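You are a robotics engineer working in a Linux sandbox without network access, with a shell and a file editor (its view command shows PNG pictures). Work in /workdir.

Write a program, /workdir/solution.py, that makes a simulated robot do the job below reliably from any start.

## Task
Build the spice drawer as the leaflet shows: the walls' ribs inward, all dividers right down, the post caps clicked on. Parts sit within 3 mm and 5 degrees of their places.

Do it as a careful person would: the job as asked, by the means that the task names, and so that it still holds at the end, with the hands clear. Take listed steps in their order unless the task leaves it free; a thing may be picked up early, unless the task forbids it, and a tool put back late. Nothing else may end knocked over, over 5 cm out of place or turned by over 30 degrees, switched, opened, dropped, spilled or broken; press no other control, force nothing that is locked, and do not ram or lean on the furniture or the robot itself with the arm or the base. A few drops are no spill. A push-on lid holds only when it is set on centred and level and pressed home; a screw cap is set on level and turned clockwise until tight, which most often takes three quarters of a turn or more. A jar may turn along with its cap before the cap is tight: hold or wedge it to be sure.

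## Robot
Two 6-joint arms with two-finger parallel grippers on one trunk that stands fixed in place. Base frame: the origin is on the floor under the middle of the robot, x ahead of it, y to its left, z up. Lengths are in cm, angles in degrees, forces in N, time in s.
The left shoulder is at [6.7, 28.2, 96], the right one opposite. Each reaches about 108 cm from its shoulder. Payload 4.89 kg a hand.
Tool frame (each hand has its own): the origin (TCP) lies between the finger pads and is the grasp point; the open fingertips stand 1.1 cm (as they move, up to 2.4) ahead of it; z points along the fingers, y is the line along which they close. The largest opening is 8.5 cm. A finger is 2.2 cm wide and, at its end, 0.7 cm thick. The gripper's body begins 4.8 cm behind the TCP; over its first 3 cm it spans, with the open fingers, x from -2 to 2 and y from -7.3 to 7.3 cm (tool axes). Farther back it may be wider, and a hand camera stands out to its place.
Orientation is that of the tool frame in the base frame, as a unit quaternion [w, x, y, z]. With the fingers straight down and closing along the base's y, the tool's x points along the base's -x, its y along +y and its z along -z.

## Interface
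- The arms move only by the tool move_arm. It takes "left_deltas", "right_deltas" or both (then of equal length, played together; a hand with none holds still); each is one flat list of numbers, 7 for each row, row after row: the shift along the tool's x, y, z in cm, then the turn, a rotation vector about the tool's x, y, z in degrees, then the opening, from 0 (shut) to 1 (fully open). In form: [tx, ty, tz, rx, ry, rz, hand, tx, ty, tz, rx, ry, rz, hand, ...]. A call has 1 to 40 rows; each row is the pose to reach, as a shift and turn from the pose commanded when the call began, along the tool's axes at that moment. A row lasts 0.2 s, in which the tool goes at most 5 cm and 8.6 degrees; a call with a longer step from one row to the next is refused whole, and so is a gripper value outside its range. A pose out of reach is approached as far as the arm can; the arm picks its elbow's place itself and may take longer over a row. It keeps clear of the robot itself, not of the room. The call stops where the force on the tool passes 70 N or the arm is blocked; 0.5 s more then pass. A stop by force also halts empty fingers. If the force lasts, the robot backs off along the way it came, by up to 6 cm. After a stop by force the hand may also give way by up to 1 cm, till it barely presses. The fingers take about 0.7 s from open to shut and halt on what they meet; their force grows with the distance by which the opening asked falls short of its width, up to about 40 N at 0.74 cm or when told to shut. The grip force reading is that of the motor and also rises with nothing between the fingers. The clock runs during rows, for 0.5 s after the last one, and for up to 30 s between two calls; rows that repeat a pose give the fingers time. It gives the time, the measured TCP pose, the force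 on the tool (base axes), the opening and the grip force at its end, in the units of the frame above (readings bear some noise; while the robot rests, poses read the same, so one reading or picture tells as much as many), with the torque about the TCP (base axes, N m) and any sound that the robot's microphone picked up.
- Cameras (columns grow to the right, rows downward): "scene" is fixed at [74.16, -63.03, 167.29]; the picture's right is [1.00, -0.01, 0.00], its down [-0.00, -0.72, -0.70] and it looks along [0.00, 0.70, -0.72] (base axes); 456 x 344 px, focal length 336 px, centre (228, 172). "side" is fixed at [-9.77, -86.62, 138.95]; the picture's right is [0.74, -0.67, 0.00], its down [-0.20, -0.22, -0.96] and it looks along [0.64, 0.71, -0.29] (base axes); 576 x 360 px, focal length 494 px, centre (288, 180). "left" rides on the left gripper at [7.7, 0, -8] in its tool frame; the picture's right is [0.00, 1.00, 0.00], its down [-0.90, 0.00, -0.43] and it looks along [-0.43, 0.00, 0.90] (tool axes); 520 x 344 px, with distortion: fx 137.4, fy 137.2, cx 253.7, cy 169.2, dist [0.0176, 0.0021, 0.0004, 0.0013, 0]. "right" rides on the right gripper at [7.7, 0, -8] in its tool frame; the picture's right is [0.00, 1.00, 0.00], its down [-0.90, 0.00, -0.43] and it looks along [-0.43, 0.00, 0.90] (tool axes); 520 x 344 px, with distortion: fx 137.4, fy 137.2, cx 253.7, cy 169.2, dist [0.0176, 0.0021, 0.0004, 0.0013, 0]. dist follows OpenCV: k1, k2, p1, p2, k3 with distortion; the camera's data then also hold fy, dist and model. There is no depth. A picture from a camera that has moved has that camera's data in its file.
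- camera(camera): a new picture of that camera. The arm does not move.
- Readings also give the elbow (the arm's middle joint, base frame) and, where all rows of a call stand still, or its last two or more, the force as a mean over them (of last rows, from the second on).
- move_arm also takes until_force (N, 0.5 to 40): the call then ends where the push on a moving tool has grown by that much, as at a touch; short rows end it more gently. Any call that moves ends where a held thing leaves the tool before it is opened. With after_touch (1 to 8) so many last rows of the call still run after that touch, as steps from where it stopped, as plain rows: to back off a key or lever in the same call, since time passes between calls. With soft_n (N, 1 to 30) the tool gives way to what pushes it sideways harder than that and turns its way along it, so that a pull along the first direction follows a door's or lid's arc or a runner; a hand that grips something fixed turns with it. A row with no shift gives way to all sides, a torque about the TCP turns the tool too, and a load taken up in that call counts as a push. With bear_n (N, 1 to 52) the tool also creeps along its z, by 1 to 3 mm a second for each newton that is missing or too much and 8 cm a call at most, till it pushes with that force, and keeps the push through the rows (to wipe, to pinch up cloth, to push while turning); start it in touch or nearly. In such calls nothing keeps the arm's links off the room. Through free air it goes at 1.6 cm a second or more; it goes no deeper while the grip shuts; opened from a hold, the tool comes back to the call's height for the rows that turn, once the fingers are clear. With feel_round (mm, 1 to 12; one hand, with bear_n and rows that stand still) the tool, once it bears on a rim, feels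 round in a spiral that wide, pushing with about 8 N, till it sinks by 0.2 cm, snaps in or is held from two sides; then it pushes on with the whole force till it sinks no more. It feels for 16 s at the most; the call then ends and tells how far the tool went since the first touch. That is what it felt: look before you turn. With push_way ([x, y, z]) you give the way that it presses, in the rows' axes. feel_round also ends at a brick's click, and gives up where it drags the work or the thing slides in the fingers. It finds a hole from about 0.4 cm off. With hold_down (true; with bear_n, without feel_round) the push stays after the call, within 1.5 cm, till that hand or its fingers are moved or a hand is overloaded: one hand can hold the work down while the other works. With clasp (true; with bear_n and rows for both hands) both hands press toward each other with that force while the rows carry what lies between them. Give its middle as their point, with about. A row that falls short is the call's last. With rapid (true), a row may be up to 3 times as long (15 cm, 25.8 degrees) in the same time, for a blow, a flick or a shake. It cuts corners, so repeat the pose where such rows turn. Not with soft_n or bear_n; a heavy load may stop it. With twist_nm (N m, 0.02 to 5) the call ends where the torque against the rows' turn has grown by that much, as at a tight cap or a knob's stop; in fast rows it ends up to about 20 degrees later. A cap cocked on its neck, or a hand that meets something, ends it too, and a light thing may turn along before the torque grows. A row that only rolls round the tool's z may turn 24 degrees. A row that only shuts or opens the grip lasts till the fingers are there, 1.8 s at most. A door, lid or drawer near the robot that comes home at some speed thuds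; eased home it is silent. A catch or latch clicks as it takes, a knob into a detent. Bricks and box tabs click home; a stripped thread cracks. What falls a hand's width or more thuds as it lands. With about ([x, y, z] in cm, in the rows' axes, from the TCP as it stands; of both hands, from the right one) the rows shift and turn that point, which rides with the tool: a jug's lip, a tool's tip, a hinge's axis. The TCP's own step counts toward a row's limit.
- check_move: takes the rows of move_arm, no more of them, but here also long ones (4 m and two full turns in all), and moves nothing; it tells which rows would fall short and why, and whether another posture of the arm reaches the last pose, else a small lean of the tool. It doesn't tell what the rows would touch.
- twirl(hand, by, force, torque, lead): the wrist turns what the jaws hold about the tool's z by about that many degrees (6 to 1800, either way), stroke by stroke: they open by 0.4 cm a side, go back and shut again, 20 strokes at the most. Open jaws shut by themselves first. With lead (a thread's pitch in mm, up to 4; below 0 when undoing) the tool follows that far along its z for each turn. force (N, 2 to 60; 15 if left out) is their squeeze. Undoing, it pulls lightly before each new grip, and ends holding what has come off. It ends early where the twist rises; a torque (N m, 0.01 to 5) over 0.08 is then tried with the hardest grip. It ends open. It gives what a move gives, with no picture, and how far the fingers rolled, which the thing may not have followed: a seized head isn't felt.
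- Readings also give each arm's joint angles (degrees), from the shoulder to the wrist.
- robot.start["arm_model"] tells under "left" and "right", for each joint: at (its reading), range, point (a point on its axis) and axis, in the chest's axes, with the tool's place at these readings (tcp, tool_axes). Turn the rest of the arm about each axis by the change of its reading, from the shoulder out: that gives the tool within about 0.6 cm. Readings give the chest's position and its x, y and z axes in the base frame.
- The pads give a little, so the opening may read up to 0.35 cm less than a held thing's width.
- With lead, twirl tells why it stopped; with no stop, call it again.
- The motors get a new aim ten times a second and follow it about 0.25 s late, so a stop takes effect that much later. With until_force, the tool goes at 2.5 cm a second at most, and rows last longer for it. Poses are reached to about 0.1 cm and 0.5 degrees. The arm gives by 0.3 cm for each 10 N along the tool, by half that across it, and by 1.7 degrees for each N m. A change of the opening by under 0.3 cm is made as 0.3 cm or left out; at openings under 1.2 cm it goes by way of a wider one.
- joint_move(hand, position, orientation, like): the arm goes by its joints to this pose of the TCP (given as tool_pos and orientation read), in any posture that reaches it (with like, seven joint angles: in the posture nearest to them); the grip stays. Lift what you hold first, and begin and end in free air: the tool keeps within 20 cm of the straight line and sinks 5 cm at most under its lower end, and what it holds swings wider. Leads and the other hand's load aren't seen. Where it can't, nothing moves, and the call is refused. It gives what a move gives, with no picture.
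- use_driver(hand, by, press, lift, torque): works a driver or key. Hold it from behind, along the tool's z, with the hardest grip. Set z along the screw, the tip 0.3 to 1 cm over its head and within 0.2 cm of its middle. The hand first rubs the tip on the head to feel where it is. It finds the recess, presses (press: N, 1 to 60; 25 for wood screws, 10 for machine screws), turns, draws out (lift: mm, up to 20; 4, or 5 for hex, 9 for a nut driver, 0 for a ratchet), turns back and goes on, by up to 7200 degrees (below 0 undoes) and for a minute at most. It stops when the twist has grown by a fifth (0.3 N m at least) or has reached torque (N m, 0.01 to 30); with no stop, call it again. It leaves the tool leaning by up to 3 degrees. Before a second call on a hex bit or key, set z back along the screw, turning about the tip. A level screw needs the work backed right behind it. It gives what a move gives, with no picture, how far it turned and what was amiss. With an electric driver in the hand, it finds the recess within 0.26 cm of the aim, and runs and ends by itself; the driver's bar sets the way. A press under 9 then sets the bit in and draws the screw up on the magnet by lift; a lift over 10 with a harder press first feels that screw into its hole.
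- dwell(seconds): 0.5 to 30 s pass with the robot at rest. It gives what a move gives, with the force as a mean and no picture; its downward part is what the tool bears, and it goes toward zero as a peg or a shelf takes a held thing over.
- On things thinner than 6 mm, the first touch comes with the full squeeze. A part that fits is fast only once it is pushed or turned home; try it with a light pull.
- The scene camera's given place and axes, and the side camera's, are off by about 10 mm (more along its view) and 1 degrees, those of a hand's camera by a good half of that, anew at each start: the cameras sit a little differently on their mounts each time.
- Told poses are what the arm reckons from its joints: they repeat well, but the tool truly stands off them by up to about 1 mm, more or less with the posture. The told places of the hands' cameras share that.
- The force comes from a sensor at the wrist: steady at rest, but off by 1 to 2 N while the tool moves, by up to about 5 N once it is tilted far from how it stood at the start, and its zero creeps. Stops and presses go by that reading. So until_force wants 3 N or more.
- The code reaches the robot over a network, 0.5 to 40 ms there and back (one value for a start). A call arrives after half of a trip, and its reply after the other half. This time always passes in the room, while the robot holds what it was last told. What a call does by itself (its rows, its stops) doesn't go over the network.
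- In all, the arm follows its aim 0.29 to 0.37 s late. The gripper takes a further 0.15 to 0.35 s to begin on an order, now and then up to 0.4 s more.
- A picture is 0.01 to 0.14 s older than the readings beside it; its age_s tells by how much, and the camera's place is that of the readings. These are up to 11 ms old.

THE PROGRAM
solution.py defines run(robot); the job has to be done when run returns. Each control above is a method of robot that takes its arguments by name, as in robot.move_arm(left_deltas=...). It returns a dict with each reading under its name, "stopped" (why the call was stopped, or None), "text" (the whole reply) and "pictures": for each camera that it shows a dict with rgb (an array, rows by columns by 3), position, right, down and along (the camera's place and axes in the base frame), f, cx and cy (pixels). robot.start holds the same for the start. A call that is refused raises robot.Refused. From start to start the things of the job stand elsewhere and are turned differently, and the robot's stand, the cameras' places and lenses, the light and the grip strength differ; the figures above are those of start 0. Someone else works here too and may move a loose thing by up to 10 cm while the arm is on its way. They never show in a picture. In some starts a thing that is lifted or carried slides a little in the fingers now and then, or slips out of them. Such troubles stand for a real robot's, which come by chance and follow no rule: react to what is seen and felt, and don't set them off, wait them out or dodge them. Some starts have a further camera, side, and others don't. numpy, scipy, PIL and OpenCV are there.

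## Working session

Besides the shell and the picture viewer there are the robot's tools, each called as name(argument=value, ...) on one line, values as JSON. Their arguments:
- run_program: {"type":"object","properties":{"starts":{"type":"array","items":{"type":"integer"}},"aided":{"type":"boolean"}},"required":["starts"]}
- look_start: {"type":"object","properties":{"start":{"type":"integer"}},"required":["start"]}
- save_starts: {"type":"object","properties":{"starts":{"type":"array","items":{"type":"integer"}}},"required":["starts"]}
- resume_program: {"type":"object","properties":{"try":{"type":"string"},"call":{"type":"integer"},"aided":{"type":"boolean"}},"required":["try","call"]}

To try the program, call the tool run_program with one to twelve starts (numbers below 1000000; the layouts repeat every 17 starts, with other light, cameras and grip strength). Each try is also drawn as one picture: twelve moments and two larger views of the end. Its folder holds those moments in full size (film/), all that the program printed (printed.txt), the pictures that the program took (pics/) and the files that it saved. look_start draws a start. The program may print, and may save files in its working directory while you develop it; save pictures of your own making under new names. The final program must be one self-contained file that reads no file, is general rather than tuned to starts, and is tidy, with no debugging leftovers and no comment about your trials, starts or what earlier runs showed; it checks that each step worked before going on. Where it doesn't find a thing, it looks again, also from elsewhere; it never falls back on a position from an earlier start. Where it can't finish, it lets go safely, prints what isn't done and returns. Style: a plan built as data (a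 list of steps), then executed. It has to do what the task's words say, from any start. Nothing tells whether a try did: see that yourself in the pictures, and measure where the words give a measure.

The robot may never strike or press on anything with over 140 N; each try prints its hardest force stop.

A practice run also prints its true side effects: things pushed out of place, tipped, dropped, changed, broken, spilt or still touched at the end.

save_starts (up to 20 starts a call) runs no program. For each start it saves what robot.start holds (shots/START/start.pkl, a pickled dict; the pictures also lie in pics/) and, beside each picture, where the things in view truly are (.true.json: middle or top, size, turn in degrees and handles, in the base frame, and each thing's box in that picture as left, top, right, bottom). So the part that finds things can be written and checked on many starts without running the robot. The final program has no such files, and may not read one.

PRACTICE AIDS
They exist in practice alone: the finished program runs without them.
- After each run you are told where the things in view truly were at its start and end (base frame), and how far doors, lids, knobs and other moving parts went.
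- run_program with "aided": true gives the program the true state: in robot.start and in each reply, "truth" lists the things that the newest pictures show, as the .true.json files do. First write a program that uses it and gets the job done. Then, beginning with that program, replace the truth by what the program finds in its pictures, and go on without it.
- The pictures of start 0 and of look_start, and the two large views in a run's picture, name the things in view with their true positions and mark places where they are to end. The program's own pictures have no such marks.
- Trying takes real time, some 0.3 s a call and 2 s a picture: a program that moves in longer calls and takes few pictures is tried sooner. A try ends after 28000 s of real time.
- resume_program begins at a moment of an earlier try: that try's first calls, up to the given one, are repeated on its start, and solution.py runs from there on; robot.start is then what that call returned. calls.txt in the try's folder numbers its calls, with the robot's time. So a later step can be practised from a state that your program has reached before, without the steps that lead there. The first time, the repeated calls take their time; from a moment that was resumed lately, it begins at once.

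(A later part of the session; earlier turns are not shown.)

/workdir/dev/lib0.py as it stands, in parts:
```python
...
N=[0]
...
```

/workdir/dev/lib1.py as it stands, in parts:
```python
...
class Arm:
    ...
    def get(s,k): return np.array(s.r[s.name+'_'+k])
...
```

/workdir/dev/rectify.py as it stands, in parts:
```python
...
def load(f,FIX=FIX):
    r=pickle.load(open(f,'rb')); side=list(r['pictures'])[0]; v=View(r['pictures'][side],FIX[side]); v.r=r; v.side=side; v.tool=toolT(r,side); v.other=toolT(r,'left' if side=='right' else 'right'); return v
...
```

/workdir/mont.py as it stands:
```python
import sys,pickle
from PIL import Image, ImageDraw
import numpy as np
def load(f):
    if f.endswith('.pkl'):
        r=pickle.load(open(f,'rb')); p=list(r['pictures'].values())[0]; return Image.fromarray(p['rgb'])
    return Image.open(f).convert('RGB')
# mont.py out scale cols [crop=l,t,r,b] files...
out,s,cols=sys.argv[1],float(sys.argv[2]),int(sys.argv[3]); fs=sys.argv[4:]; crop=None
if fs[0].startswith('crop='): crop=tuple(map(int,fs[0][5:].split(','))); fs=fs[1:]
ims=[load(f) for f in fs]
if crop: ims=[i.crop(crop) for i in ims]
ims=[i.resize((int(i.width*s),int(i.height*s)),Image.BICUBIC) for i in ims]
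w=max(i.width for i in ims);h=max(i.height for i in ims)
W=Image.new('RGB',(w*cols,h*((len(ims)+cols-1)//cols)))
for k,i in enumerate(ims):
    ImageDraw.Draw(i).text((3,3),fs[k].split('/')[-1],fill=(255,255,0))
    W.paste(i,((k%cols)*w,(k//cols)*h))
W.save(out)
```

View /workdir/start0/pics/000_scene.png

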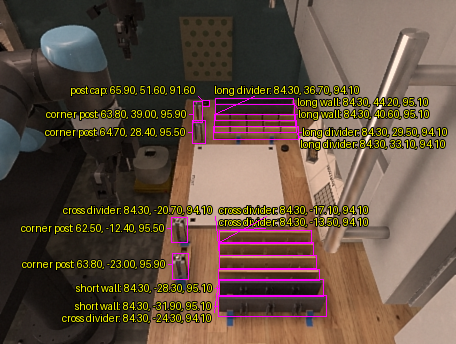

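```bash
cd /workdir; ls runs/*; python - <<'E'
import json
for s in (0,1,3):
    t=json.load(open(f'shots/{s}/pics/000_scene.true.json'))
    print(s); 
    for x in (t if isinstance(t,list) else t.get('things',t)): print(x)
E
```

```text
runs/002_start3:
pics

runs/003_start0:
a.pkl
b.pkl
c.pkl
calls.txt
d.pkl
e.pkl
f.pkl
film
film.png
g.pkl
h.pkl
i.pkl
j.pkl
k.pkl
leaf.pkl
pics
printed.txt
solution.py

runs/004_start0:
cab1.pkl
cab2.pkl
cab3.pkl
calls.txt
film
film.png
leaf0.pkl
leaf1.pkl
leaf2.pkl
leaf3.pkl
leaf4.pkl
leaf5.pkl
p1.pkl
p2.pkl
pics
printed.txt
solution.py

runs/006_start0:
after.pkl
cal_left0.pkl
cal_left1.pkl
cal_left10.pkl
cal_left11.pkl
cal_left2.pkl
cal_left3.pkl
cal_left4.pkl
cal_left5.pkl
cal_left6.pkl
cal_left7.pkl
cal_left8.pkl
cal_left9.pkl
cal_right0.pkl
cal_right11.pkl
cal_right4.pkl
cal_right6.pkl
cal_right7.pkl
cal_right9.pkl
calls.txt
closed.pkl
film
film.png
pics
printed.txt
solution.py

runs/007_start0:
above.pkl
above_r.pkl
calls.txt
film
film.png
free_r.pkl
gripped.pkl
in_r.pkl
own.pkl
pics
post1.pkl
post2.pkl
post3.pkl
pre.pkl
printed.txt
solution.py
top.pkl
wall1.pkl
wall2.pkl
wall3.pkl
wall_own.pkl
wall_own2.pkl

runs/008_start0:
calls.txt
cap0.pkl
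cap1.pkl
cap2.pkl
cap3.pkl
cap4.pkl
film
film.png
pics
printed.txt
solution.py
w0.pkl
w1.pkl
0
{'name': 'corner post', 'centre': [64.7, 28.4, 95.5], 'size': [2.8, 2.8, 9.1], 'yaw': -40.0, 'tilt': 0, 'foot_top_z': [91.0, 100.1], 'box': [192, 120, 205, 143]}
{'name': 'corner post', 'centre': [62.5, -12.4, 95.5], 'size': [2.8, 2.8, 9.1], 'yaw': -6.0, 'tilt': 0, 'foot_top_z': [91.0, 100.1], 'box': [171, 217, 187, 242]}
{'name': 'corner post', 'centre': [63.8, 39.0, 95.9], 'size': [2.8, 2.8, 9.1], 'yaw': -90.0, 'tilt': 0, 'foot_top_z': [91.4, 100.5], 'box': [193, 101, 202, 122]}
{'name': 'corner post', 'centre': [63.8, -23.0, 95.9], 'size': [2.8, 2.8, 9.1], 'yaw': -90.0, 'tilt': 0, 'foot_top_z': [91.4, 100.5], 'box': [172, 253, 188, 279]}
{'name': 'long wall', 'centre': [84.3, 40.6, 95.1], 'size': [28.6, 1.5, 7.0], 'yaw': 0.0, 'tilt': 0, 'foot_top_z': [91.6, 98.6], 'box': [215, 104, 294, 120]}
{'name': 'short wall', 'centre': [84.3, -28.3, 95.1], 'size': [22.6, 1.5, 7.0], 'yaw': 180.0, 'tilt': 0, 'foot_top_z': [91.6, 98.6], 'box': [219, 279, 323, 296]}
{'name': 'long wall', 'centre': [84.3, 44.2, 95.1], 'size': [28.6, 1.5, 7.0], 'yaw': 0.0, 'tilt': 0, 'foot_top_z': [91.6, 98.6], 'box': [215, 98, 293, 104]}
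{'name': 'short wall', 'centre': [84.3, -31.9, 95.1], 'size': [22.6, 1.5, 7.0], 'yaw': 180.0, 'tilt': 0, 'foot_top_z': [91.6, 98.6], 'box': [218, 295, 326, 316]}
{'name': 'long divider', 'centre': [84.3, 29.5, 94.1], 'size': [29.0, 0.6, 5.0], 'yaw': 0.0, 'tilt': 0, 'foot_top_z': [91.6, 96.6], 'box': [213, 126, 298, 139]}
{'name': 'long divider', 'centre': [84.3, 33.1, 94.1], 'size': [29.0, 0.6, 5.0], 'yaw': 0.0, 'tilt': 0, 'foot_top_z': [91.6, 96.6], 'box': [214, 120, 296, 132]}
{'name': 'long divider', 'centre': [84.3, 36.7, 94.1], 'size': [29.0, 0.6, 5.0], 'yaw': 0.0, 'tilt': 0, 'foot_top_z': [91.6, 96.6], 'box': [214, 114, 295, 126]}
{'name': 'cross divider', 'centre': [84.3, -13.5, 94.1], 'size': [23.0, 0.6, 5.0], 'yaw': 0.0, 'tilt': 0, 'foot_top_z': [91.6, 96.6], 'box': [219, 230, 311, 243]}
{'name': 'cross divider', 'centre': [84.3, -17.1, 94.1], 'size': [23.0, 0.6, 5.0], 'yaw': 0.0, 'tilt': 0, 'foot_top_z': [91.6, 96.6], 'box': [219, 242, 313, 255]}
{'name': 'cross divider', 'centre': [84.3, -20.7, 94.1], 'size': [23.0, 0.6, 5.0], 'yaw': 0.0, 'tilt': 0, 'foot_top_z': [91.6, 96.6], 'box': [219, 255, 316, 268]}
{'name': 'cross divider', 'centre': [84.3, -24.3, 94.1], 'size': [23.0, 0.6, 5.0], 'yaw': 0.0, 'tilt': 0, 'foot_top_z': [91.6, 96.6], 'box': [218, 269, 319, 280]}
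{'name': 'post cap', 'centre': [65.9, 51.6, 91.6], 'size': [2.8, 2.8, 1.3], 'yaw': 171.0, 'tilt': 0, 'foot_top_z': [91.0, 92.3], 'box': [202, 100, 209, 106]}
1
{'name': 'corner post', 'centre': [67.1, 11.4, 93.3], 'size': [2.8, 2.8, 9.1], 'yaw': -138.0, 'tilt': 74, 'foot_top_z': [90.7, 95.9], 'box': [250, 228, 266, 264]}
{'name': 'corner post', 'centre': [73.1, -27.9, 92.7], 'size': [2.8, 2.8, 9.1], 'yaw': -71.0, 'tilt': 85, 'foot_top_z': [90.9, 94.4], 'box': [301, 126, 315, 150]}
{'name': 'corner post', 'centre': [69.8, 31.4, 95.5], 'size': [2.8, 2.8, 9.1], 'yaw': -74.0, 'tilt': 0, 'foot_top_z': [91.0, 100.1], 'box': [195, 292, 212, 314]}
{'name': 'corner post', 'centre': [68.0, -45.3, 92.4], 'size': [2.8, 2.8, 9.1], 'yaw': 0.0, 'tilt': 90, 'foot_top_z': [91.0, 93.8], 'box': [337, 100, 356, 122]}
{'name': 'long wall', 'centre': [89.3, 25.6, 95.1], 'size': [28.6, 1.5, 7.0], 'yaw': 0.0, 'tilt': 0, 'foot_top_z': [91.6, 98.6], 'box': [112, 205, 203, 276]}
{'name': 'short wall', 'centre': [89.3, -43.3, 95.1], 'size': [22.6, 1.5, 7.0], 'yaw': 180.0, 'tilt': 0, 'foot_top_z': [91.6, 98.6], 'box': [258, 62, 320, 105]}
{'name': 'long wall', 'centre': [89.3, 29.2, 95.1], 'size': [28.6, 1.5, 7.0], 'yaw': 0.0, 'tilt': 0, 'foot_top_z': [91.6, 98.6], 'box': [102, 215, 195, 287]}
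{'name': 'short wall', 'centre': [89.3, -46.9, 95.1], 'size': [22.6, 1.5, 7.0], 'yaw': 180.0, 'tilt': 0, 'foot_top_z': [91.6, 98.6], 'box': [264, 56, 325, 98]}
{'name': 'long divider', 'centre': [89.3, 14.5, 94.1], 'size': [29.0, 0.6, 5.0], 'yaw': 0.0, 'tilt': 0, 'foot_top_z': [91.6, 96.6], 'box': [141, 179, 228, 243]}
{'name': 'long divider', 'centre': [89.3, 18.1, 94.1], 'size': [29.0, 0.6, 5.0], 'yaw': 0.0, 'tilt': 0, 'foot_top_z': [91.6, 96.6], 'box': [132, 189, 220, 253]}
{'name': 'long divider', 'centre': [89.3, 21.7, 94.1], 'size': [29.0, 0.6, 5.0], 'yaw': 0.0, 'tilt': 0, 'foot_top_z': [91.6, 96.6], 'box': [123, 198, 212, 264]}
{'name': 'cross divider', 'centre': [89.3, -28.5, 94.1], 'size': [23.0, 0.6, 5.0], 'yaw': 0.0, 'tilt': 0, 'foot_top_z': [91.6, 96.6], 'box': [235, 91, 298, 132]}
{'name': 'cross divider', 'centre': [89.3, -32.1, 94.1], 'size': [23.0, 0.6, 5.0], 'yaw': 0.0, 'tilt': 0, 'foot_top_z': [91.6, 96.6], 'box': [241, 85, 304, 125]}
{'name': 'cross divider', 'centre': [89.3, -35.7, 94.1], 'size': [23.0, 0.6, 5.0], 'yaw': 0.0, 'tilt': 0, 'foot_top_z': [91.6, 96.6], 'box': [247, 78, 309, 118]}
{'name': 'cross divider', 'centre': [89.3, -39.3, 94.1], 'size': [23.0, 0.6, 5.0], 'yaw': 0.0, 'tilt': 0, 'foot_top_z': [91.6, 96.6], 'box': [252, 72, 314, 111]}
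{'name': 'post cap', 'centre': [78.8, 38.2, 91.6], 'size': [2.8, 2.8, 1.3], 'yaw': 70.0, 'tilt': 0, 'foot_top_z': [91.0, 92.3], 'box': [152, 303, 164, 316]}
3
{'name': 'corner post', 'centre': [68.9, 22.3, 93.3], 'size': [2.8, 2.8, 9.1], 'yaw': -162.0, 'tilt': 75, 'foot_top_z': [90.7, 96.0], 'box': [229, 222, 244, 256]}
{'name': 'corner post', 'centre': [70.6, -22.4, 92.8], 'size': [2.8, 2.8, 9.1], 'yaw': -87.0, 'tilt': 83, 'foot_top_z': [90.9, 94.7], 'box': [285, 119, 310, 138]}
{'name': 'corner post', 'centre': [72.0, 43.6, 95.5], 'size': [2.8, 2.8, 9.1], 'yaw': 172.0, 'tilt': 0, 'foot_top_z': [91.0, 100.1], 'box': [175, 283, 193, 308]}
{'name': 'corner post', 'centre': [71.0, -27.5, 92.9], 'size': [2.8, 2.8, 9.1], 'yaw': 0.0, 'tilt': 80, 'foot_top_z': [90.8, 95.1], 'box': [295, 107, 317, 127]}
{'name': 'long wall', 'centre': [84.3, 35.6, 95.1], 'size': [28.6, 1.5, 7.0], 'yaw': 0.0, 'tilt': 0, 'foot_top_z': [91.6, 98.6], 'box': [116, 218, 210, 279]}
{'name': 'short wall', 'centre': [84.3, -33.3, 95.1], 'size': [22.6, 1.5, 7.0], 'yaw': 180.0, 'tilt': 0, 'foot_top_z': [91.6, 98.6], 'box': [245, 69, 307, 108]}
{'name': 'long wall', 'centre': [84.3, 39.2, 95.1], 'size': [28.6, 1.5, 7.0], 'yaw': 0.0, 'tilt': 0, 'foot_top_z': [91.6, 98.6], 'box': [108, 228, 203, 290]}
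{'name': 'short wall', 'centre': [84.3, -36.9, 95.1], 'size': [22.6, 1.5, 7.0], 'yaw': 180.0, 'tilt': 0, 'foot_top_z': [91.6, 98.6], 'box': [250, 62, 312, 101]}
{'name': 'long divider', 'centre': [84.3, 24.5, 94.1], 'size': [29.0, 0.6, 5.0], 'yaw': 0.0, 'tilt': 0, 'foot_top_z': [91.6, 96.6], 'box': [140, 192, 230, 247]}
{'name': 'long divider', 'centre': [84.3, 28.1, 94.1], 'size': [29.0, 0.6, 5.0], 'yaw': 0.0, 'tilt': 0, 'foot_top_z': [91.6, 96.6], 'box': [132, 202, 224, 257]}
{'name': 'long divider', 'centre': [84.3, 31.7, 94.1], 'size': [29.0, 0.6, 5.0], 'yaw': 0.0, 'tilt': 0, 'foot_top_z': [91.6, 96.6], 'box': [125, 212, 217, 268]}
{'name': 'cross divider', 'centre': [84.3, -18.5, 94.1], 'size': [23.0, 0.6, 5.0], 'yaw': 0.0, 'tilt': 0, 'foot_top_z': [91.6, 96.6], 'box': [224, 100, 288, 137]}
{'name': 'cross divider', 'centre': [86.7, -22.1, 94.1], 'size': [23.0, 0.6, 5.0], 'yaw': 0.0, 'tilt': 0, 'foot_top_z': [91.6, 96.6], 'box': [223, 90, 286, 124]}
{'name': 'cross divider', 'centre': [84.3, -25.6, 94.1], 'size': [23.0, 0.6, 5.0], 'yaw': 0.0, 'tilt': 6, 'foot_top_z': [91.6, 96.6], 'box': [234, 87, 297, 121]}
{'name': 'cross divider', 'centre': [84.5, -29.3, 94.1], 'size': [23.0, 0.6, 5.0], 'yaw': 0.0, 'tilt': 0, 'foot_top_z': [91.6, 96.6], 'box': [239, 79, 302, 111]}
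{'name': 'post cap', 'centre': [66.1, 39.8, 91.6], 'size': [2.8, 2.8, 1.3], 'yaw': -174.0, 'tilt': 0, 'foot_top_z': [91.0, 92.3], 'box': [207, 294, 218, 306]}
```

```bash
cd /workdir; python mont.py v/a.png 2 3 crop=140,70,360,330 $(for s in 1 2 3 4 5 6; do echo shots/$s/pics/000_scene.png; done); python mont.py v/b.png 2 3 crop=140,70,360,330 $(for s in 7 8 9 10 11 12; do echo shots/$s/pics/000_scene.png; done)
```

```text
(no output)
```

```bash
cd /workdir; python mont.py v/a.png 1.6 2 runs/007_start0/post1.pkl runs/007_start0/post2.pkl runs/007_start0/wall1.pkl runs/006_start0/cal_left0.pkl runs/003_start0/c.pkl runs/003_start0/f.pkl
```

```text
(no output)
```

View /workdir/v/a.png

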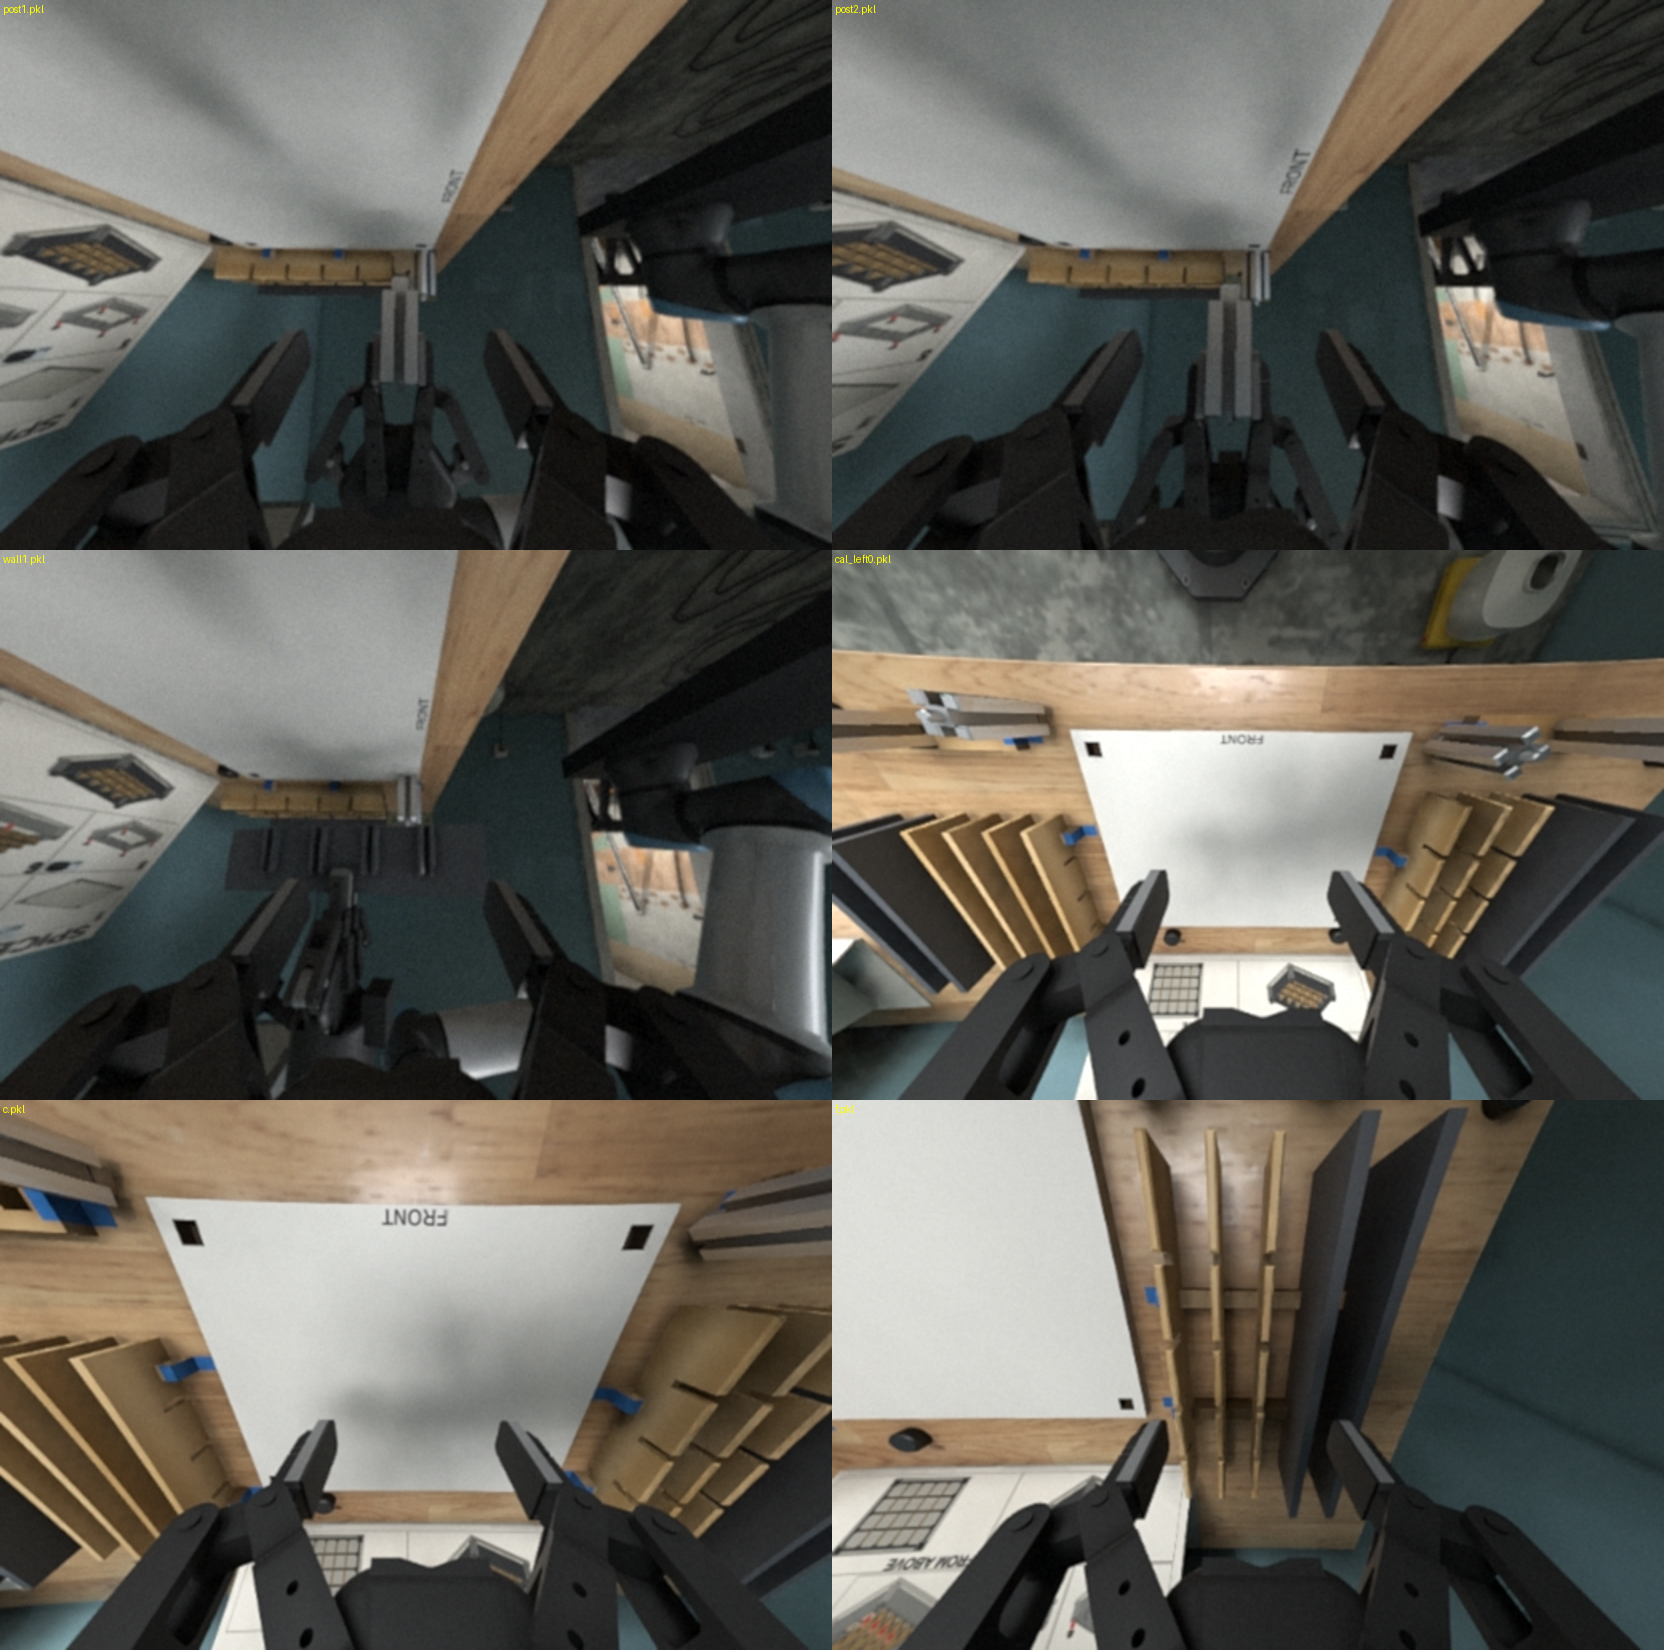

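```bash
cd /workdir; python mont.py v/a.png 0.9 4 $(for s in 1 2 4 5 6 7 8 9 11 12 13 16; do echo shots/$s/pics/000_scene.png; done)
```

```text
(no output)
```

View /workdir/v/a.png

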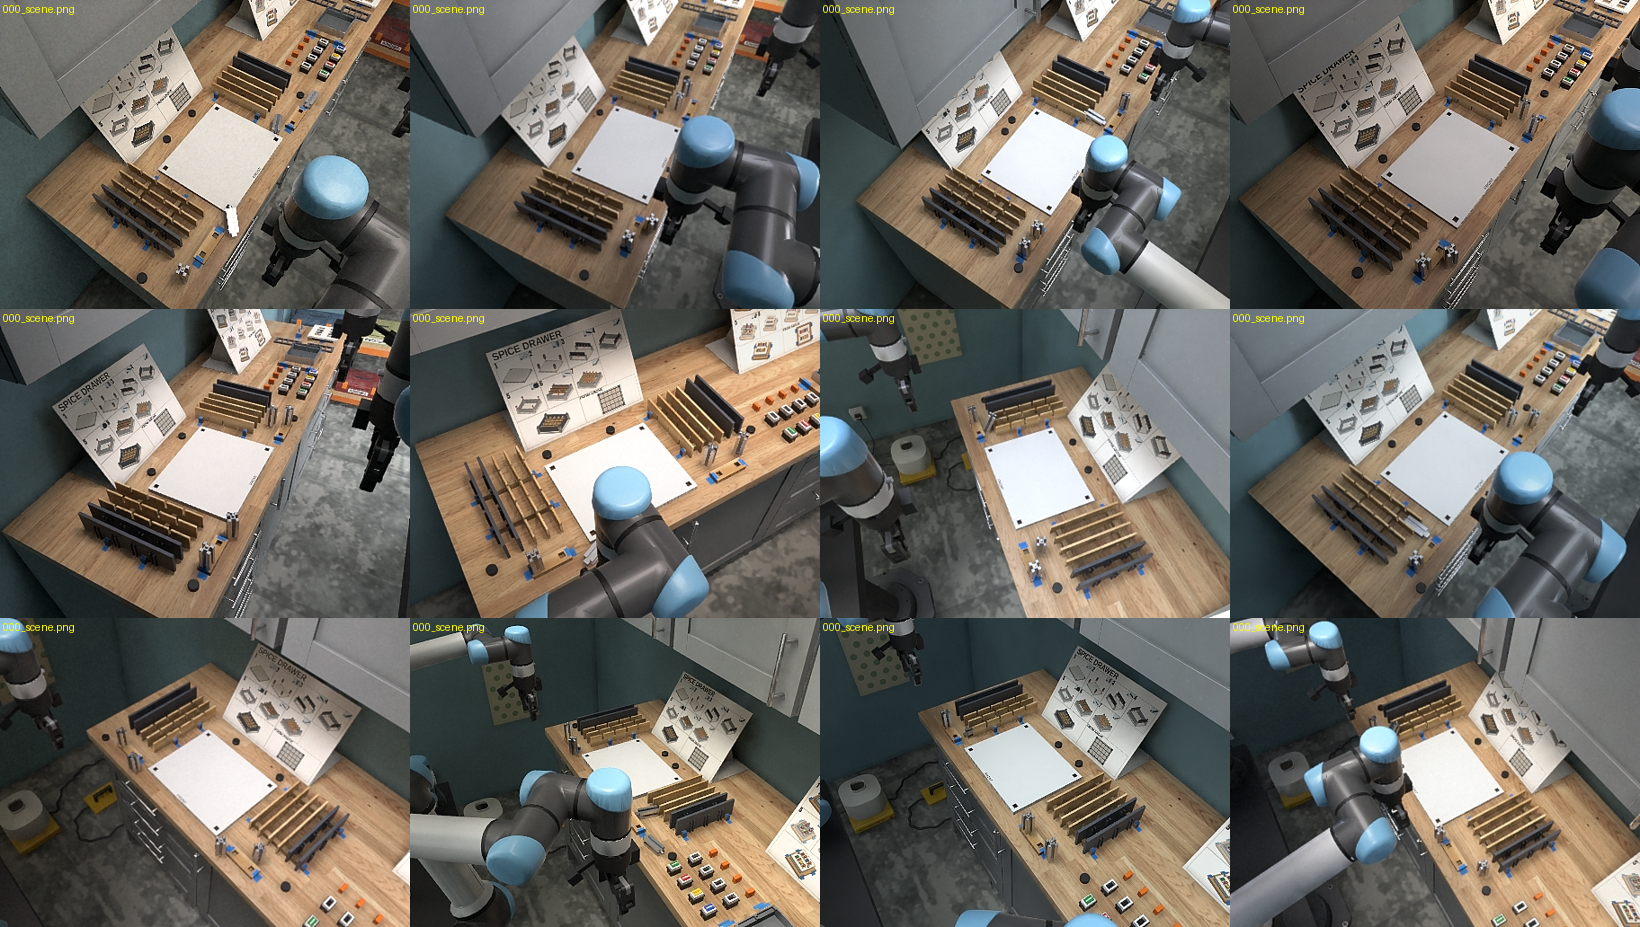

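```bash
mkdir -p /workdir/src; cd /workdir
cat > src/00_head.py <<'E'
"""Builds the spice drawer with two arms and their hand cameras.

Every solid is a set of boxes; the same boxes serve to keep clear of things, to tell what
hides what, and to give the edges that are fitted to the pictures. Lengths are in cm, angles
in degrees, forces in N. The plan is a list of steps at the end of the file.
"""
import cv2
import numpy as np
from scipy.sparse.csgraph import shortest_path
from scipy.spatial.transform import Rotation


class Trouble(Exception):
    """A step did not work out."""
E
cat > src/10_geometry.py <<'E'
# ---------------------------------------------------------------------------------- geometry
# Poses are 4 x 4 matrices, single or stacked. A box is the matrix that maps the cube from
# -1 to 1 onto it.

def vector(x=0.0, y=0.0, z=0.0):
    return np.stack(np.broadcast_arrays(x, y, z), -1).astype(float)


def length(vectors):
    return np.linalg.norm(vectors, axis=-1)


def unit(vectors):
    return vectors / np.maximum(length(vectors), 1e-12)[..., None]


def dot(a, b):
    return (a * b).sum(-1)


def frame(x_axis, y_axis, z_axis, origin):
    top = np.stack(np.broadcast_arrays(x_axis, y_axis, z_axis, origin), -1)
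    return np.concatenate([top, np.broadcast_to([0.0, 0, 0, 1], (*top.shape[:-2], 1, 4))], -2)


def from_twist(twist):
    """The pose for a shift and a rotation vector."""
    twist = np.asarray(twist, float)
    axes = Rotation.from_rotvec(twist[..., 3:].reshape(-1, 3), degrees=True).as_matrix()
    axes = axes.reshape(*twist.shape[:-1], 3, 3)
    return frame(axes[..., 0], axes[..., 1], axes[..., 2], twist[..., :3])


def to_twist(poses):
    turns = Rotation.from_matrix(poses[..., :3, :3].reshape(-1, 3, 3)).as_rotvec(degrees=True)
    return np.concatenate([spot(poses), turns.reshape(spot(poses).shape)], -1)


def shift(x=0.0, y=0.0, z=0.0):
    return frame(*np.eye(3), vector(x, y, z))


def turn(x=0.0, y=0.0, z=0.0):
    turns = vector(x, y, z)
    return from_twist(np.concatenate([0 * turns, turns], -1))


def spot(poses):
    return poses[..., :3, 3]


def between(a, b):
    """Pose b in the axes of pose a."""
    return np.linalg.inv(a) @ b


def carry(pose, points):
    return points @ pose[:3, :3].T + spot(pose)


def chain(*stacks):
    """All products that take one pose from each stack."""
    out = np.eye(4)[None]
    for stack in stacks:
        out = (out[:, None] @ np.reshape(stack, (-1, 4, 4))).reshape(-1, 4, 4)
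    return out


def box(x, y, z):
    """A box from three spans, each a pair of limits or a half width."""
    low, high = np.array([(-s, s) if np.isscalar(s) else s for s in (x, y, z)], float).T
    return frame(*np.diag(abs(high - low) / 2), (low + high) / 2)


def swollen(boxes, by):
    out = np.array(boxes)
    out[..., :3, :3] *= 1 + by / np.linalg.norm(out[..., :3, :3], axis=-2, keepdims=True)
    return out


def inside(points, boxes):
    out = np.zeros(len(points), bool)
    for one in boxes:
        out |= (abs(carry(np.linalg.inv(one), points)) < 1).all(1)
    return out


def screened(eye, points, boxes):
    """Which points a box hides from the eye."""
    to_cube = np.linalg.inv(swollen(boxes, -0.04)).astype(np.float32)
    start = (to_cube[:, :3, :3] @ eye + spot(to_cube)).astype(np.float32)[..., None]
    rate = 1 / (to_cube[:, :3, :3] @ (points - eye).T.astype(np.float32) + 1e-9)
    enter, leave = (-start * rate - abs(rate)).max(1), (-start * rate + abs(rate)).min(1)
    return ((enter < leave) & (enter < 1) & (enter > 0)).any(0)


def separation(a, b):
    """For pairs of boxes, the widest gap along any separating axis; negative in overlap."""
    u, v = a[:, :3, :3].swapaxes(1, 2), b[:, :3, :3].swapaxes(1, 2)
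    sides = np.concatenate([u, v], 1)
    crossed = np.cross(u[:, :, None], v[:, None]).reshape(-1, 9, 3) + 1e-9
    axes = unit(np.concatenate([sides, crossed], 1))
    spans = abs(axes @ sides.swapaxes(1, 2)).sum(-1)
    return (abs(dot(axes, (spot(b) - spot(a))[:, None])) - spans).max(-1)


def clearance(moving, fixed, enough=2.5):
    """For each set of moving boxes, its distance from the fixed ones, up to enough."""
    apart = np.zeros((*moving.shape[:2], len(fixed)), bool)
    for k in range(3):
        extents = abs(moving[..., k, :3]).sum(-1)[..., None] + abs(fixed[:, k, :3]).sum(-1)
        apart |= abs(moving[..., k, 3, None] - fixed[:, k, 3]) > extents + enough
    sets, movers, others = np.nonzero(~apart)
    out = np.full(len(moving), float(enough))
    np.minimum.at(out, sets, separation(moving[sets, movers], fixed[others]))
    return out
E
cat > src/20_kit.py <<'E'
# --------------------------------------------------------------------------------------- kit
# A part's z points up as it is built in, and the fingers close along its y. Its origin is the
# middle of the face that it rests on; the base's origin is the middle of its top.

def creases(solids, cuts):
    """Points on the edges of the solids less the cuts, each with the edge's direction."""
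    found = []
    for one in [*solids, *cuts]:
        for k in range(3):
            along, u, v = np.roll(one[:3, :3].T, -k, 0)
            count = round(4 * length(along) ** 0.5)
            line = spot(one) + np.outer((2 * np.arange(count) + 1) / count - 1, along)
            corners = [(i, j) for i in (-1, 1) for j in (-1, 1)]
            points = np.concatenate([line + i * u + j * v for i, j in corners])
            around = [points + 0.02 * (i * unit(u) + j * unit(v)) for i, j in corners]
            filled = sum(inside(p, solids) & ~inside(p, cuts) for p in around)
            found += [[*p, *unit(along)] for p in points[filled % 2 == 1]]
    return np.array(found)


def rim(radius, height, count):
    hoop = turn(z=np.arange(count) * 360 / count) @ shift(x=radius, z=height)
    return np.hstack([spot(hoop), hoop[:, :3, 1]])


class Kind:
    def __init__(self, name, solids, cuts=(), spins=2, edges=None):
        self.name = name
        self.solids = np.array(solids)
        self.edges = creases(self.solids, cuts) if edges is None else edges
        self.spins = turn(z=np.arange(spins) * 360 / spins)
        self.length, self.width, self.height = 2 * np.diag(self.solids[0])[:3]


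def wall(name, span, slots):
    ribs = [box((x + s * 0.35, x + s * 0.75), (0.4, 1.1), (0, 5)) for x in slots for s in (-1, 1)]
    return Kind(name, [box(span / 2, 0.4, (0, 7)), *ribs], spins=1)


def divider(name, span, slots, heights):
    cuts = [box((x - 0.35, x + 0.35), 0.3, heights) for x in slots]
    return Kind(name, [box(span / 2, 0.3, (0, 5))], cuts)


CORNERS = [(12, 15), (12, -15), (-12, 15), (-12, -15)]
ROWS = (0, 5.8, -5.8)
COLUMNS = (2.92, -2.92, 8.76, -8.76)
QUARTERS = turn(z=np.arange(4) * 90)

BASE = Kind("base", [box(13.8, 16.8, (-1.6, 0))],
            [shift(x, y) @ box(0.675, 0.675, (-1.6, 0)) for x, y in CORNERS])
POST = Kind("post",
            [box(1.4, 1.4, (0, 7)), box(0.625, 0.625, (-1.2, 0)), box(0.37, 0.37, (7, 7.9))],
            QUARTERS @ box((0.6, 1.4), 0.45, (0, 7)), spins=4)
CAP = Kind("cap", turn(z=np.arange(4) * 45) @ box(1.3, 0.54, (0, 1.3)), spins=12,
           edges=np.vstack([rim(1.4, 0, 24), rim(1.4, 1.3, 24)]))
CAP.length = CAP.width = 2.8
LONG_WALL = wall("long wall", 28.6, COLUMNS)
SHORT_WALL = wall("short wall", 22.6, ROWS)
LONG_DIVIDER = divider("long divider", 29.0, COLUMNS, (2.5, 5))
CROSS_DIVIDER = divider("cross divider", 23.0, ROWS, (0, 2.5))
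WALLS = (LONG_WALL, SHORT_WALL)
DIVIDERS = (LONG_DIVIDER, CROSS_DIVIDER)

# The places of the parts on the base; a wall's ribs are on its +y side.
HOMES = {
    POST: [shift(x, y) for x, y in CORNERS],
    LONG_WALL: [shift(x=-12) @ turn(z=-90), shift(x=12) @ turn(z=90)],
    SHORT_WALL: [shift(y=15) @ turn(z=180), shift(y=-15)],
    CAP: [shift(x, y, 7) for x, y in CORNERS],
    LONG_DIVIDER: [shift(x=x) @ turn(z=90) for x in ROWS],
    CROSS_DIVIDER: [shift(y=y) for y in COLUMNS],
}

# The work place, measured from the base as it is laid out.
WORKTOP = 91.0
LEAFLET = shift(22.6, 0, -1.6) @ turn(y=31.3) @ box((-0.1, 6), 22, (0, 31.5))
FURNITURE = np.array([
    box((-20.3, 43), (-200, 46.5), (-90, -1.6)),         # counter
    box((43, 60), 200, (-90, 150)),                      # wall
    box((10, 43), (-200, 50), (49.5, 130)),              # wall cabinet
    box((5.5, 10), (-200, 50), (52.5, 130)),             # its handles
    box((-20, 43), (-200, -50), (-1.6, 4)),              # the neighbouring kit
    box((21, 43), (-200, -45), (-1.6, 25)),              # its leaflet
    LEAFLET,
    box((-15.2, -11.5), (22.5, 33), (-1.6, 0)),          # post holders
    box((-15.2, -11.5), (-33, -22.5), (-1.6, 0)),
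])


class Thing:
    """Something whose pose is found from pictures: a part, or a camera on its mount."""

    def __init__(self, kind, pose):
        self.kind, self.pose = kind, pose
        self.home = None

    @property
    def boxes(self):
        return self.pose @ self.kind.solids

    @property
    def edges(self):
        local = self.kind.edges
        return carry(self.pose, local[:, :3]), local[:, 3:] @ self.pose[:3, :3].T

    @property
    def middle(self):
        return spot(self.pose @ shift(z=self.kind.height / 2))
E
cat > src/30_arm.py <<'E'
# --------------------------------------------------------------------------------------- arms
# A posture is (azimuth, shoulder, elbow, pitch, lean, roll) in radians.

UPPER_ARM, FOREARM, WRIST_SIDE, WRIST_OUT, HAND = 42.5, 39.2, 13.3, 10.0, 24.2
WIDEST = 8.5
UP = vector(z=1)
DOWN = turn(y=180)
CAMERA = shift(7.7, 0, -8) @ turn(y=-25.43) @ turn(z=90)
TRUNK = box((-25, 22), 30, (0, 112))


def fingertip(gap):
    """How far the fingertips stand ahead of the TCP."""
    return np.sqrt(5.75 ** 2 - (gap / 2 - 0.55) ** 2) - 3.3


def hand_boxes(gap):
    """The hand in tool axes; the first four boxes are the fingers."""
    tip, half = fingertip(gap), gap / 2
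    halves = np.array([box(1.1, (half, half + 0.85), (tip - 1, tip)),
                       box(1.1, (half, half + 1.3), (tip - 3.8, tip - 1)),
                       box(1.6, (half, half + 3), (tip - 5.8, tip - 3.7)),
                       box(2, (0, 4.4 + 0.68 * half), (-6.5, min(tip - 5.8, -3.8)))])
    return np.array([*(side @ one for one in halves for side in turn(z=[0, 180])),
                     box(2, 6.4 + 0.21 * half, (-10, -6.3)),
                     box(4, 4, (-31, -7.8)),
                     box((3, 10.5), 2.4, (-12.8, -7.2)),
                     box((-5.7, -3), 2.6, (-12.8, -7.8))])


def effort(poses):
    """The rows at full speed from the first pose to each later one."""
    steps = to_twist(between(poses[:-1], poses[1:]))
    rows = np.maximum(length(steps[:, :3]) / 4.5, length(steps[:, 3:]) / 7.8)
    return np.r_[0, np.cumsum(rows + 1e-9)]


def eased(poses, pace):
    """Shares of the way along the poses, one a row, that start and end gently."""
    rows = effort(poses) / pace
    count = np.arange(1, np.ceil(rows[-1] + 2) + 1)
    speed = np.minimum(np.minimum(count, count[::-1]) / 3, 1)
    return np.interp(np.cumsum(speed) / speed.sum() * rows[-1], rows,
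                     np.linspace(0, 1, len(poses)))


class Arm:
    def __init__(self, robot, name):
        self.robot, self.name = robot, name
        self.side = 1 if name == "left" else -1
        self.shoulder = vector(6, 42 * self.side, 96)
        self.reply = robot.start
        self.aim = self.pose
        self.opening = min(self.gap, WIDEST)
        self.mount = Thing(None, np.eye(4))
        self.held = self.hold = None

    @property
    def pose(self):
        w, x, y, z = self.reply[f"{self.name}_orientation"]
        axes = Rotation.from_quat([x, y, z, w]).as_matrix()
        return frame(*axes.T, np.array(self.reply[f"{self.name}_tool_pos"], float))

    @property
    def gap(self):
        return float(self.reply[f"{self.name}_finger_gap"])

    @property
    def force(self):
        return np.array(self.reply[f"{self.name}_wrist_force"], float)

    def posture(self, poses):
        """The postures for tool poses, and whether each is within reach and range."""
        x, y, z = (poses[..., :3, k] for k in range(3))
        wrist = spot(poses) - HAND * z - self.shoulder
        radius = np.maximum(length(wrist[..., :2]), WRIST_SIDE)
        azimuth = (np.arctan2(wrist[..., 1], wrist[..., 0])
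                   + self.side * np.arcsin(WRIST_SIDE / radius))
        ahead = vector(np.cos(azimuth), np.sin(azimuth))
        pitch = np.arctan2(dot(z, ahead), -z[..., 2])
        out = ahead * np.cos(pitch)[..., None] + UP * np.sin(pitch)[..., None]
        u, v = dot(wrist - WRIST_OUT * out, ahead), (wrist - WRIST_OUT * out)[..., 2]
        bend = (u * u + v * v - UPPER_ARM ** 2 - FOREARM ** 2) / (2 * UPPER_ARM * FOREARM)
        elbow = np.arccos(np.clip(bend, -1, 1))
        lift = np.arctan2(u, v) - np.arctan2(FOREARM * np.sin(elbow),
                                             UPPER_ARM + FOREARM * np.cos(elbow))
        lean = np.arcsin(np.clip(dot(z, np.cross(UP, ahead)), -1, 1))
        roll = np.arctan2(-dot(y, out), -dot(x, out))
        angles = np.stack([azimuth, lift, elbow, pitch, lean, roll], -1)
        low, high = np.radians([(-80, -60, 14, -75, -68, -171), (80, 100, 150, 100, 68, 171)])
        return angles, ((angles > low) & (angles < high)).all(-1)

    def skeleton(self, angles):
        """For postures, the tool's poses and the boxes of the arm's links."""
        azimuth, lift, elbow, pitch, lean, roll = np.degrees(np.moveaxis(angles, -1, 0))
        inward = -self.side
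        upper = shift(*self.shoulder) @ turn(z=azimuth) @ turn(y=lift)
        fore = upper @ shift(z=UPPER_ARM) @ turn(y=elbow)
        wrist = fore @ shift(0, inward * WRIST_SIDE, FOREARM) @ turn(y=-lift - elbow - pitch)
        tool = wrist @ shift(x=WRIST_OUT) @ turn(x=lean) @ DOWN @ turn(z=-roll) @ shift(z=HAND)
        links = [upper @ box(6.5, (inward * 6, inward * 21), (-6, UPPER_ARM + 6.5)),
                 fore @ box(5.5, 7, (-6, FOREARM + 4.5)),
                 wrist @ box(4.8, (-inward * WRIST_SIDE, 0), 4.8),
                 wrist @ box((-6, WRIST_OUT), 4.8, 4.8)]
        return tool, np.stack(links, -3)

    def boxes(self):
        """The arm and hand as they stand."""
        links = self.skeleton(self.posture(self.pose)[0])[1]
        return np.concatenate([links, self.pose @ hand_boxes(self.gap)])

    def play(self, poses, **options):
        """Runs through the tool poses, one a row. Returns False if the call was stopped."""
        for first in range(0, len(poses), 40):
            batch = poses[first:first + 40]
            rows = np.c_[to_twist(between(self.aim, batch)), [self.opening / WIDEST] * len(batch)]
            self.reply = self.robot.move_arm(**{f"{self.name}_deltas": rows.ravel().tolist()},
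                                             **options)
            self.aim = self.pose if self.reply["stopped"] else batch[-1]
            if self.held:
                self.held.pose = self.pose @ self.hold
            if self.reply["stopped"]:
                return False
        return True

    def glide(self, poses):
        """Plays a way through free air, and checks that the tool came to its end."""
        done = self.play(np.array([*poses, poses[-1]]))
        miss = to_twist(between(self.aim, self.pose))
        close = length(miss[:3]) < 0.3 and length(miss[3:]) < 1
        self.aim = self.aim @ from_twist(0.4 * miss) if close else self.pose
        if not done or length(miss[:3]) > 1 or length(miss[3:]) > 2.5:
            raise Trouble(f"the {self.name} arm was held up")

    def line(self, goal, pace):
        """The rows of a straight way to the goal."""
        shares = eased(np.array([self.aim, goal]), pace)
        return self.aim @ from_twist(shares[:, None] * to_twist(between(self.aim, goal)))

    def grip(self, opening):
        self.opening = opening
        self.play(np.array([self.aim] * 2))
E
python - <<'E'
import sys; sys.path.insert(0,'/workdir/dev')
g={}
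for f in ('00_head','10_geometry','20_kit','30_arm'): exec(open(f'/workdir/src/{f}.py').read(),g)
globals().update(g)
import pickle,kin
np.set_printoptions(precision=3,suppress=True,linewidth=150)
class R: start=pickle.load(open('/workdir/shots/0/start.pkl','rb'))
for n in ('left','right'):
    a=Arm(R,n); rng=np.random.default_rng(0)
    P=a.pose@from_twist(rng.normal(size=(1000,6))*[10,10,10,25,25,60])
    q,ok=a.posture(P); T,L=a.skeleton(q); print(ok.mean(),abs(T-P)[ok].max(),L.shape)
    print(R.start[n+'_elbow'],spot(a.boxes()[0]@shift(z=1)))
    p=R.start['pictures'][n]; print(between(a.pose@CAMERA,frame(p['right'],p['down'],p['along'],p['position'])))
for k in (BASE,POST,CAP,*WALLS,*DIVIDERS): print(k.name,len(k.edges),k.length,k.width,k.height)
print(R.start['arm_model']['left'])
E
```

```text
0.92 4.058468406710887 (1000, 4, 4, 4)
[-1.61, 40.91, 137.8] [ -2.128  28.078 144.201]
[[ 1.    -0.001 -0.    -0.085]
 [ 0.001  1.    -0.    -0.023]
 [ 0.     0.     1.    -0.044]
 [ 0.     0.     0.     1.   ]]
0.879 5.684341886080802e-14 (1000, 4, 4, 4)
[8.41, -40.71, 138.4] [  5.881 -28.174 144.909]
[[ 1.     0.001 -0.001 -0.045]
 [-0.     1.    -0.    -0.036]
 [ 0.001  0.     1.    -0.017]
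 [ 0.     0.     0.     1.   ]]
base 300 27.6 33.6 1.6
post 308 2.8 2.8 7.0
cap 48 2.8 2.8 1.3
long wall 404 28.6 0.8 7.0
short wall 318 22.6 0.8 7.0
long divider 204 29.0 0.6 5.0
cross divider 168 23.0 0.6 5.0
{'at': [-2.98, -10.35, 0.0, 85.27, 74.89, 90.03, -3.08], 'range': [[-170.0, 170.0], [-95.0, 112.0], [0.0, 0.0], [2.0, 164.0], [-66.0, 273.0], [-170.0, 170.0], [-175.0, 175.0]], 'point': [[6.0, 42.0, 0.0], [6.72, 28.22, 0.0], [6.72, 28.22, 0.0], [-1.59, 40.9, 41.81], [36.21, 42.87, 52.01], [36.87, 30.19, 52.01], [46.85, 30.72, 42.0]], 'axis': [[0.0, 0.0, -1.0], [-0.052, 0.9986, 0.0], [0.0, 0.0, 0.0], [-0.052, 0.9986, 0.0], [0.052, -0.9986, 0.0], [0.9986, 0.052, -0.0006], [0.0006, -0.0005, 1.0]], 'slides': [False, False, False, False, False, False, False], 'tcp': [46.84, 30.72, 27.8], 'tool_axes': [[-1.0, 0.0017, 0.0006], [0.0017, 1.0, 0.0005], [-0.0006, 0.0005, -1.0]]}
```

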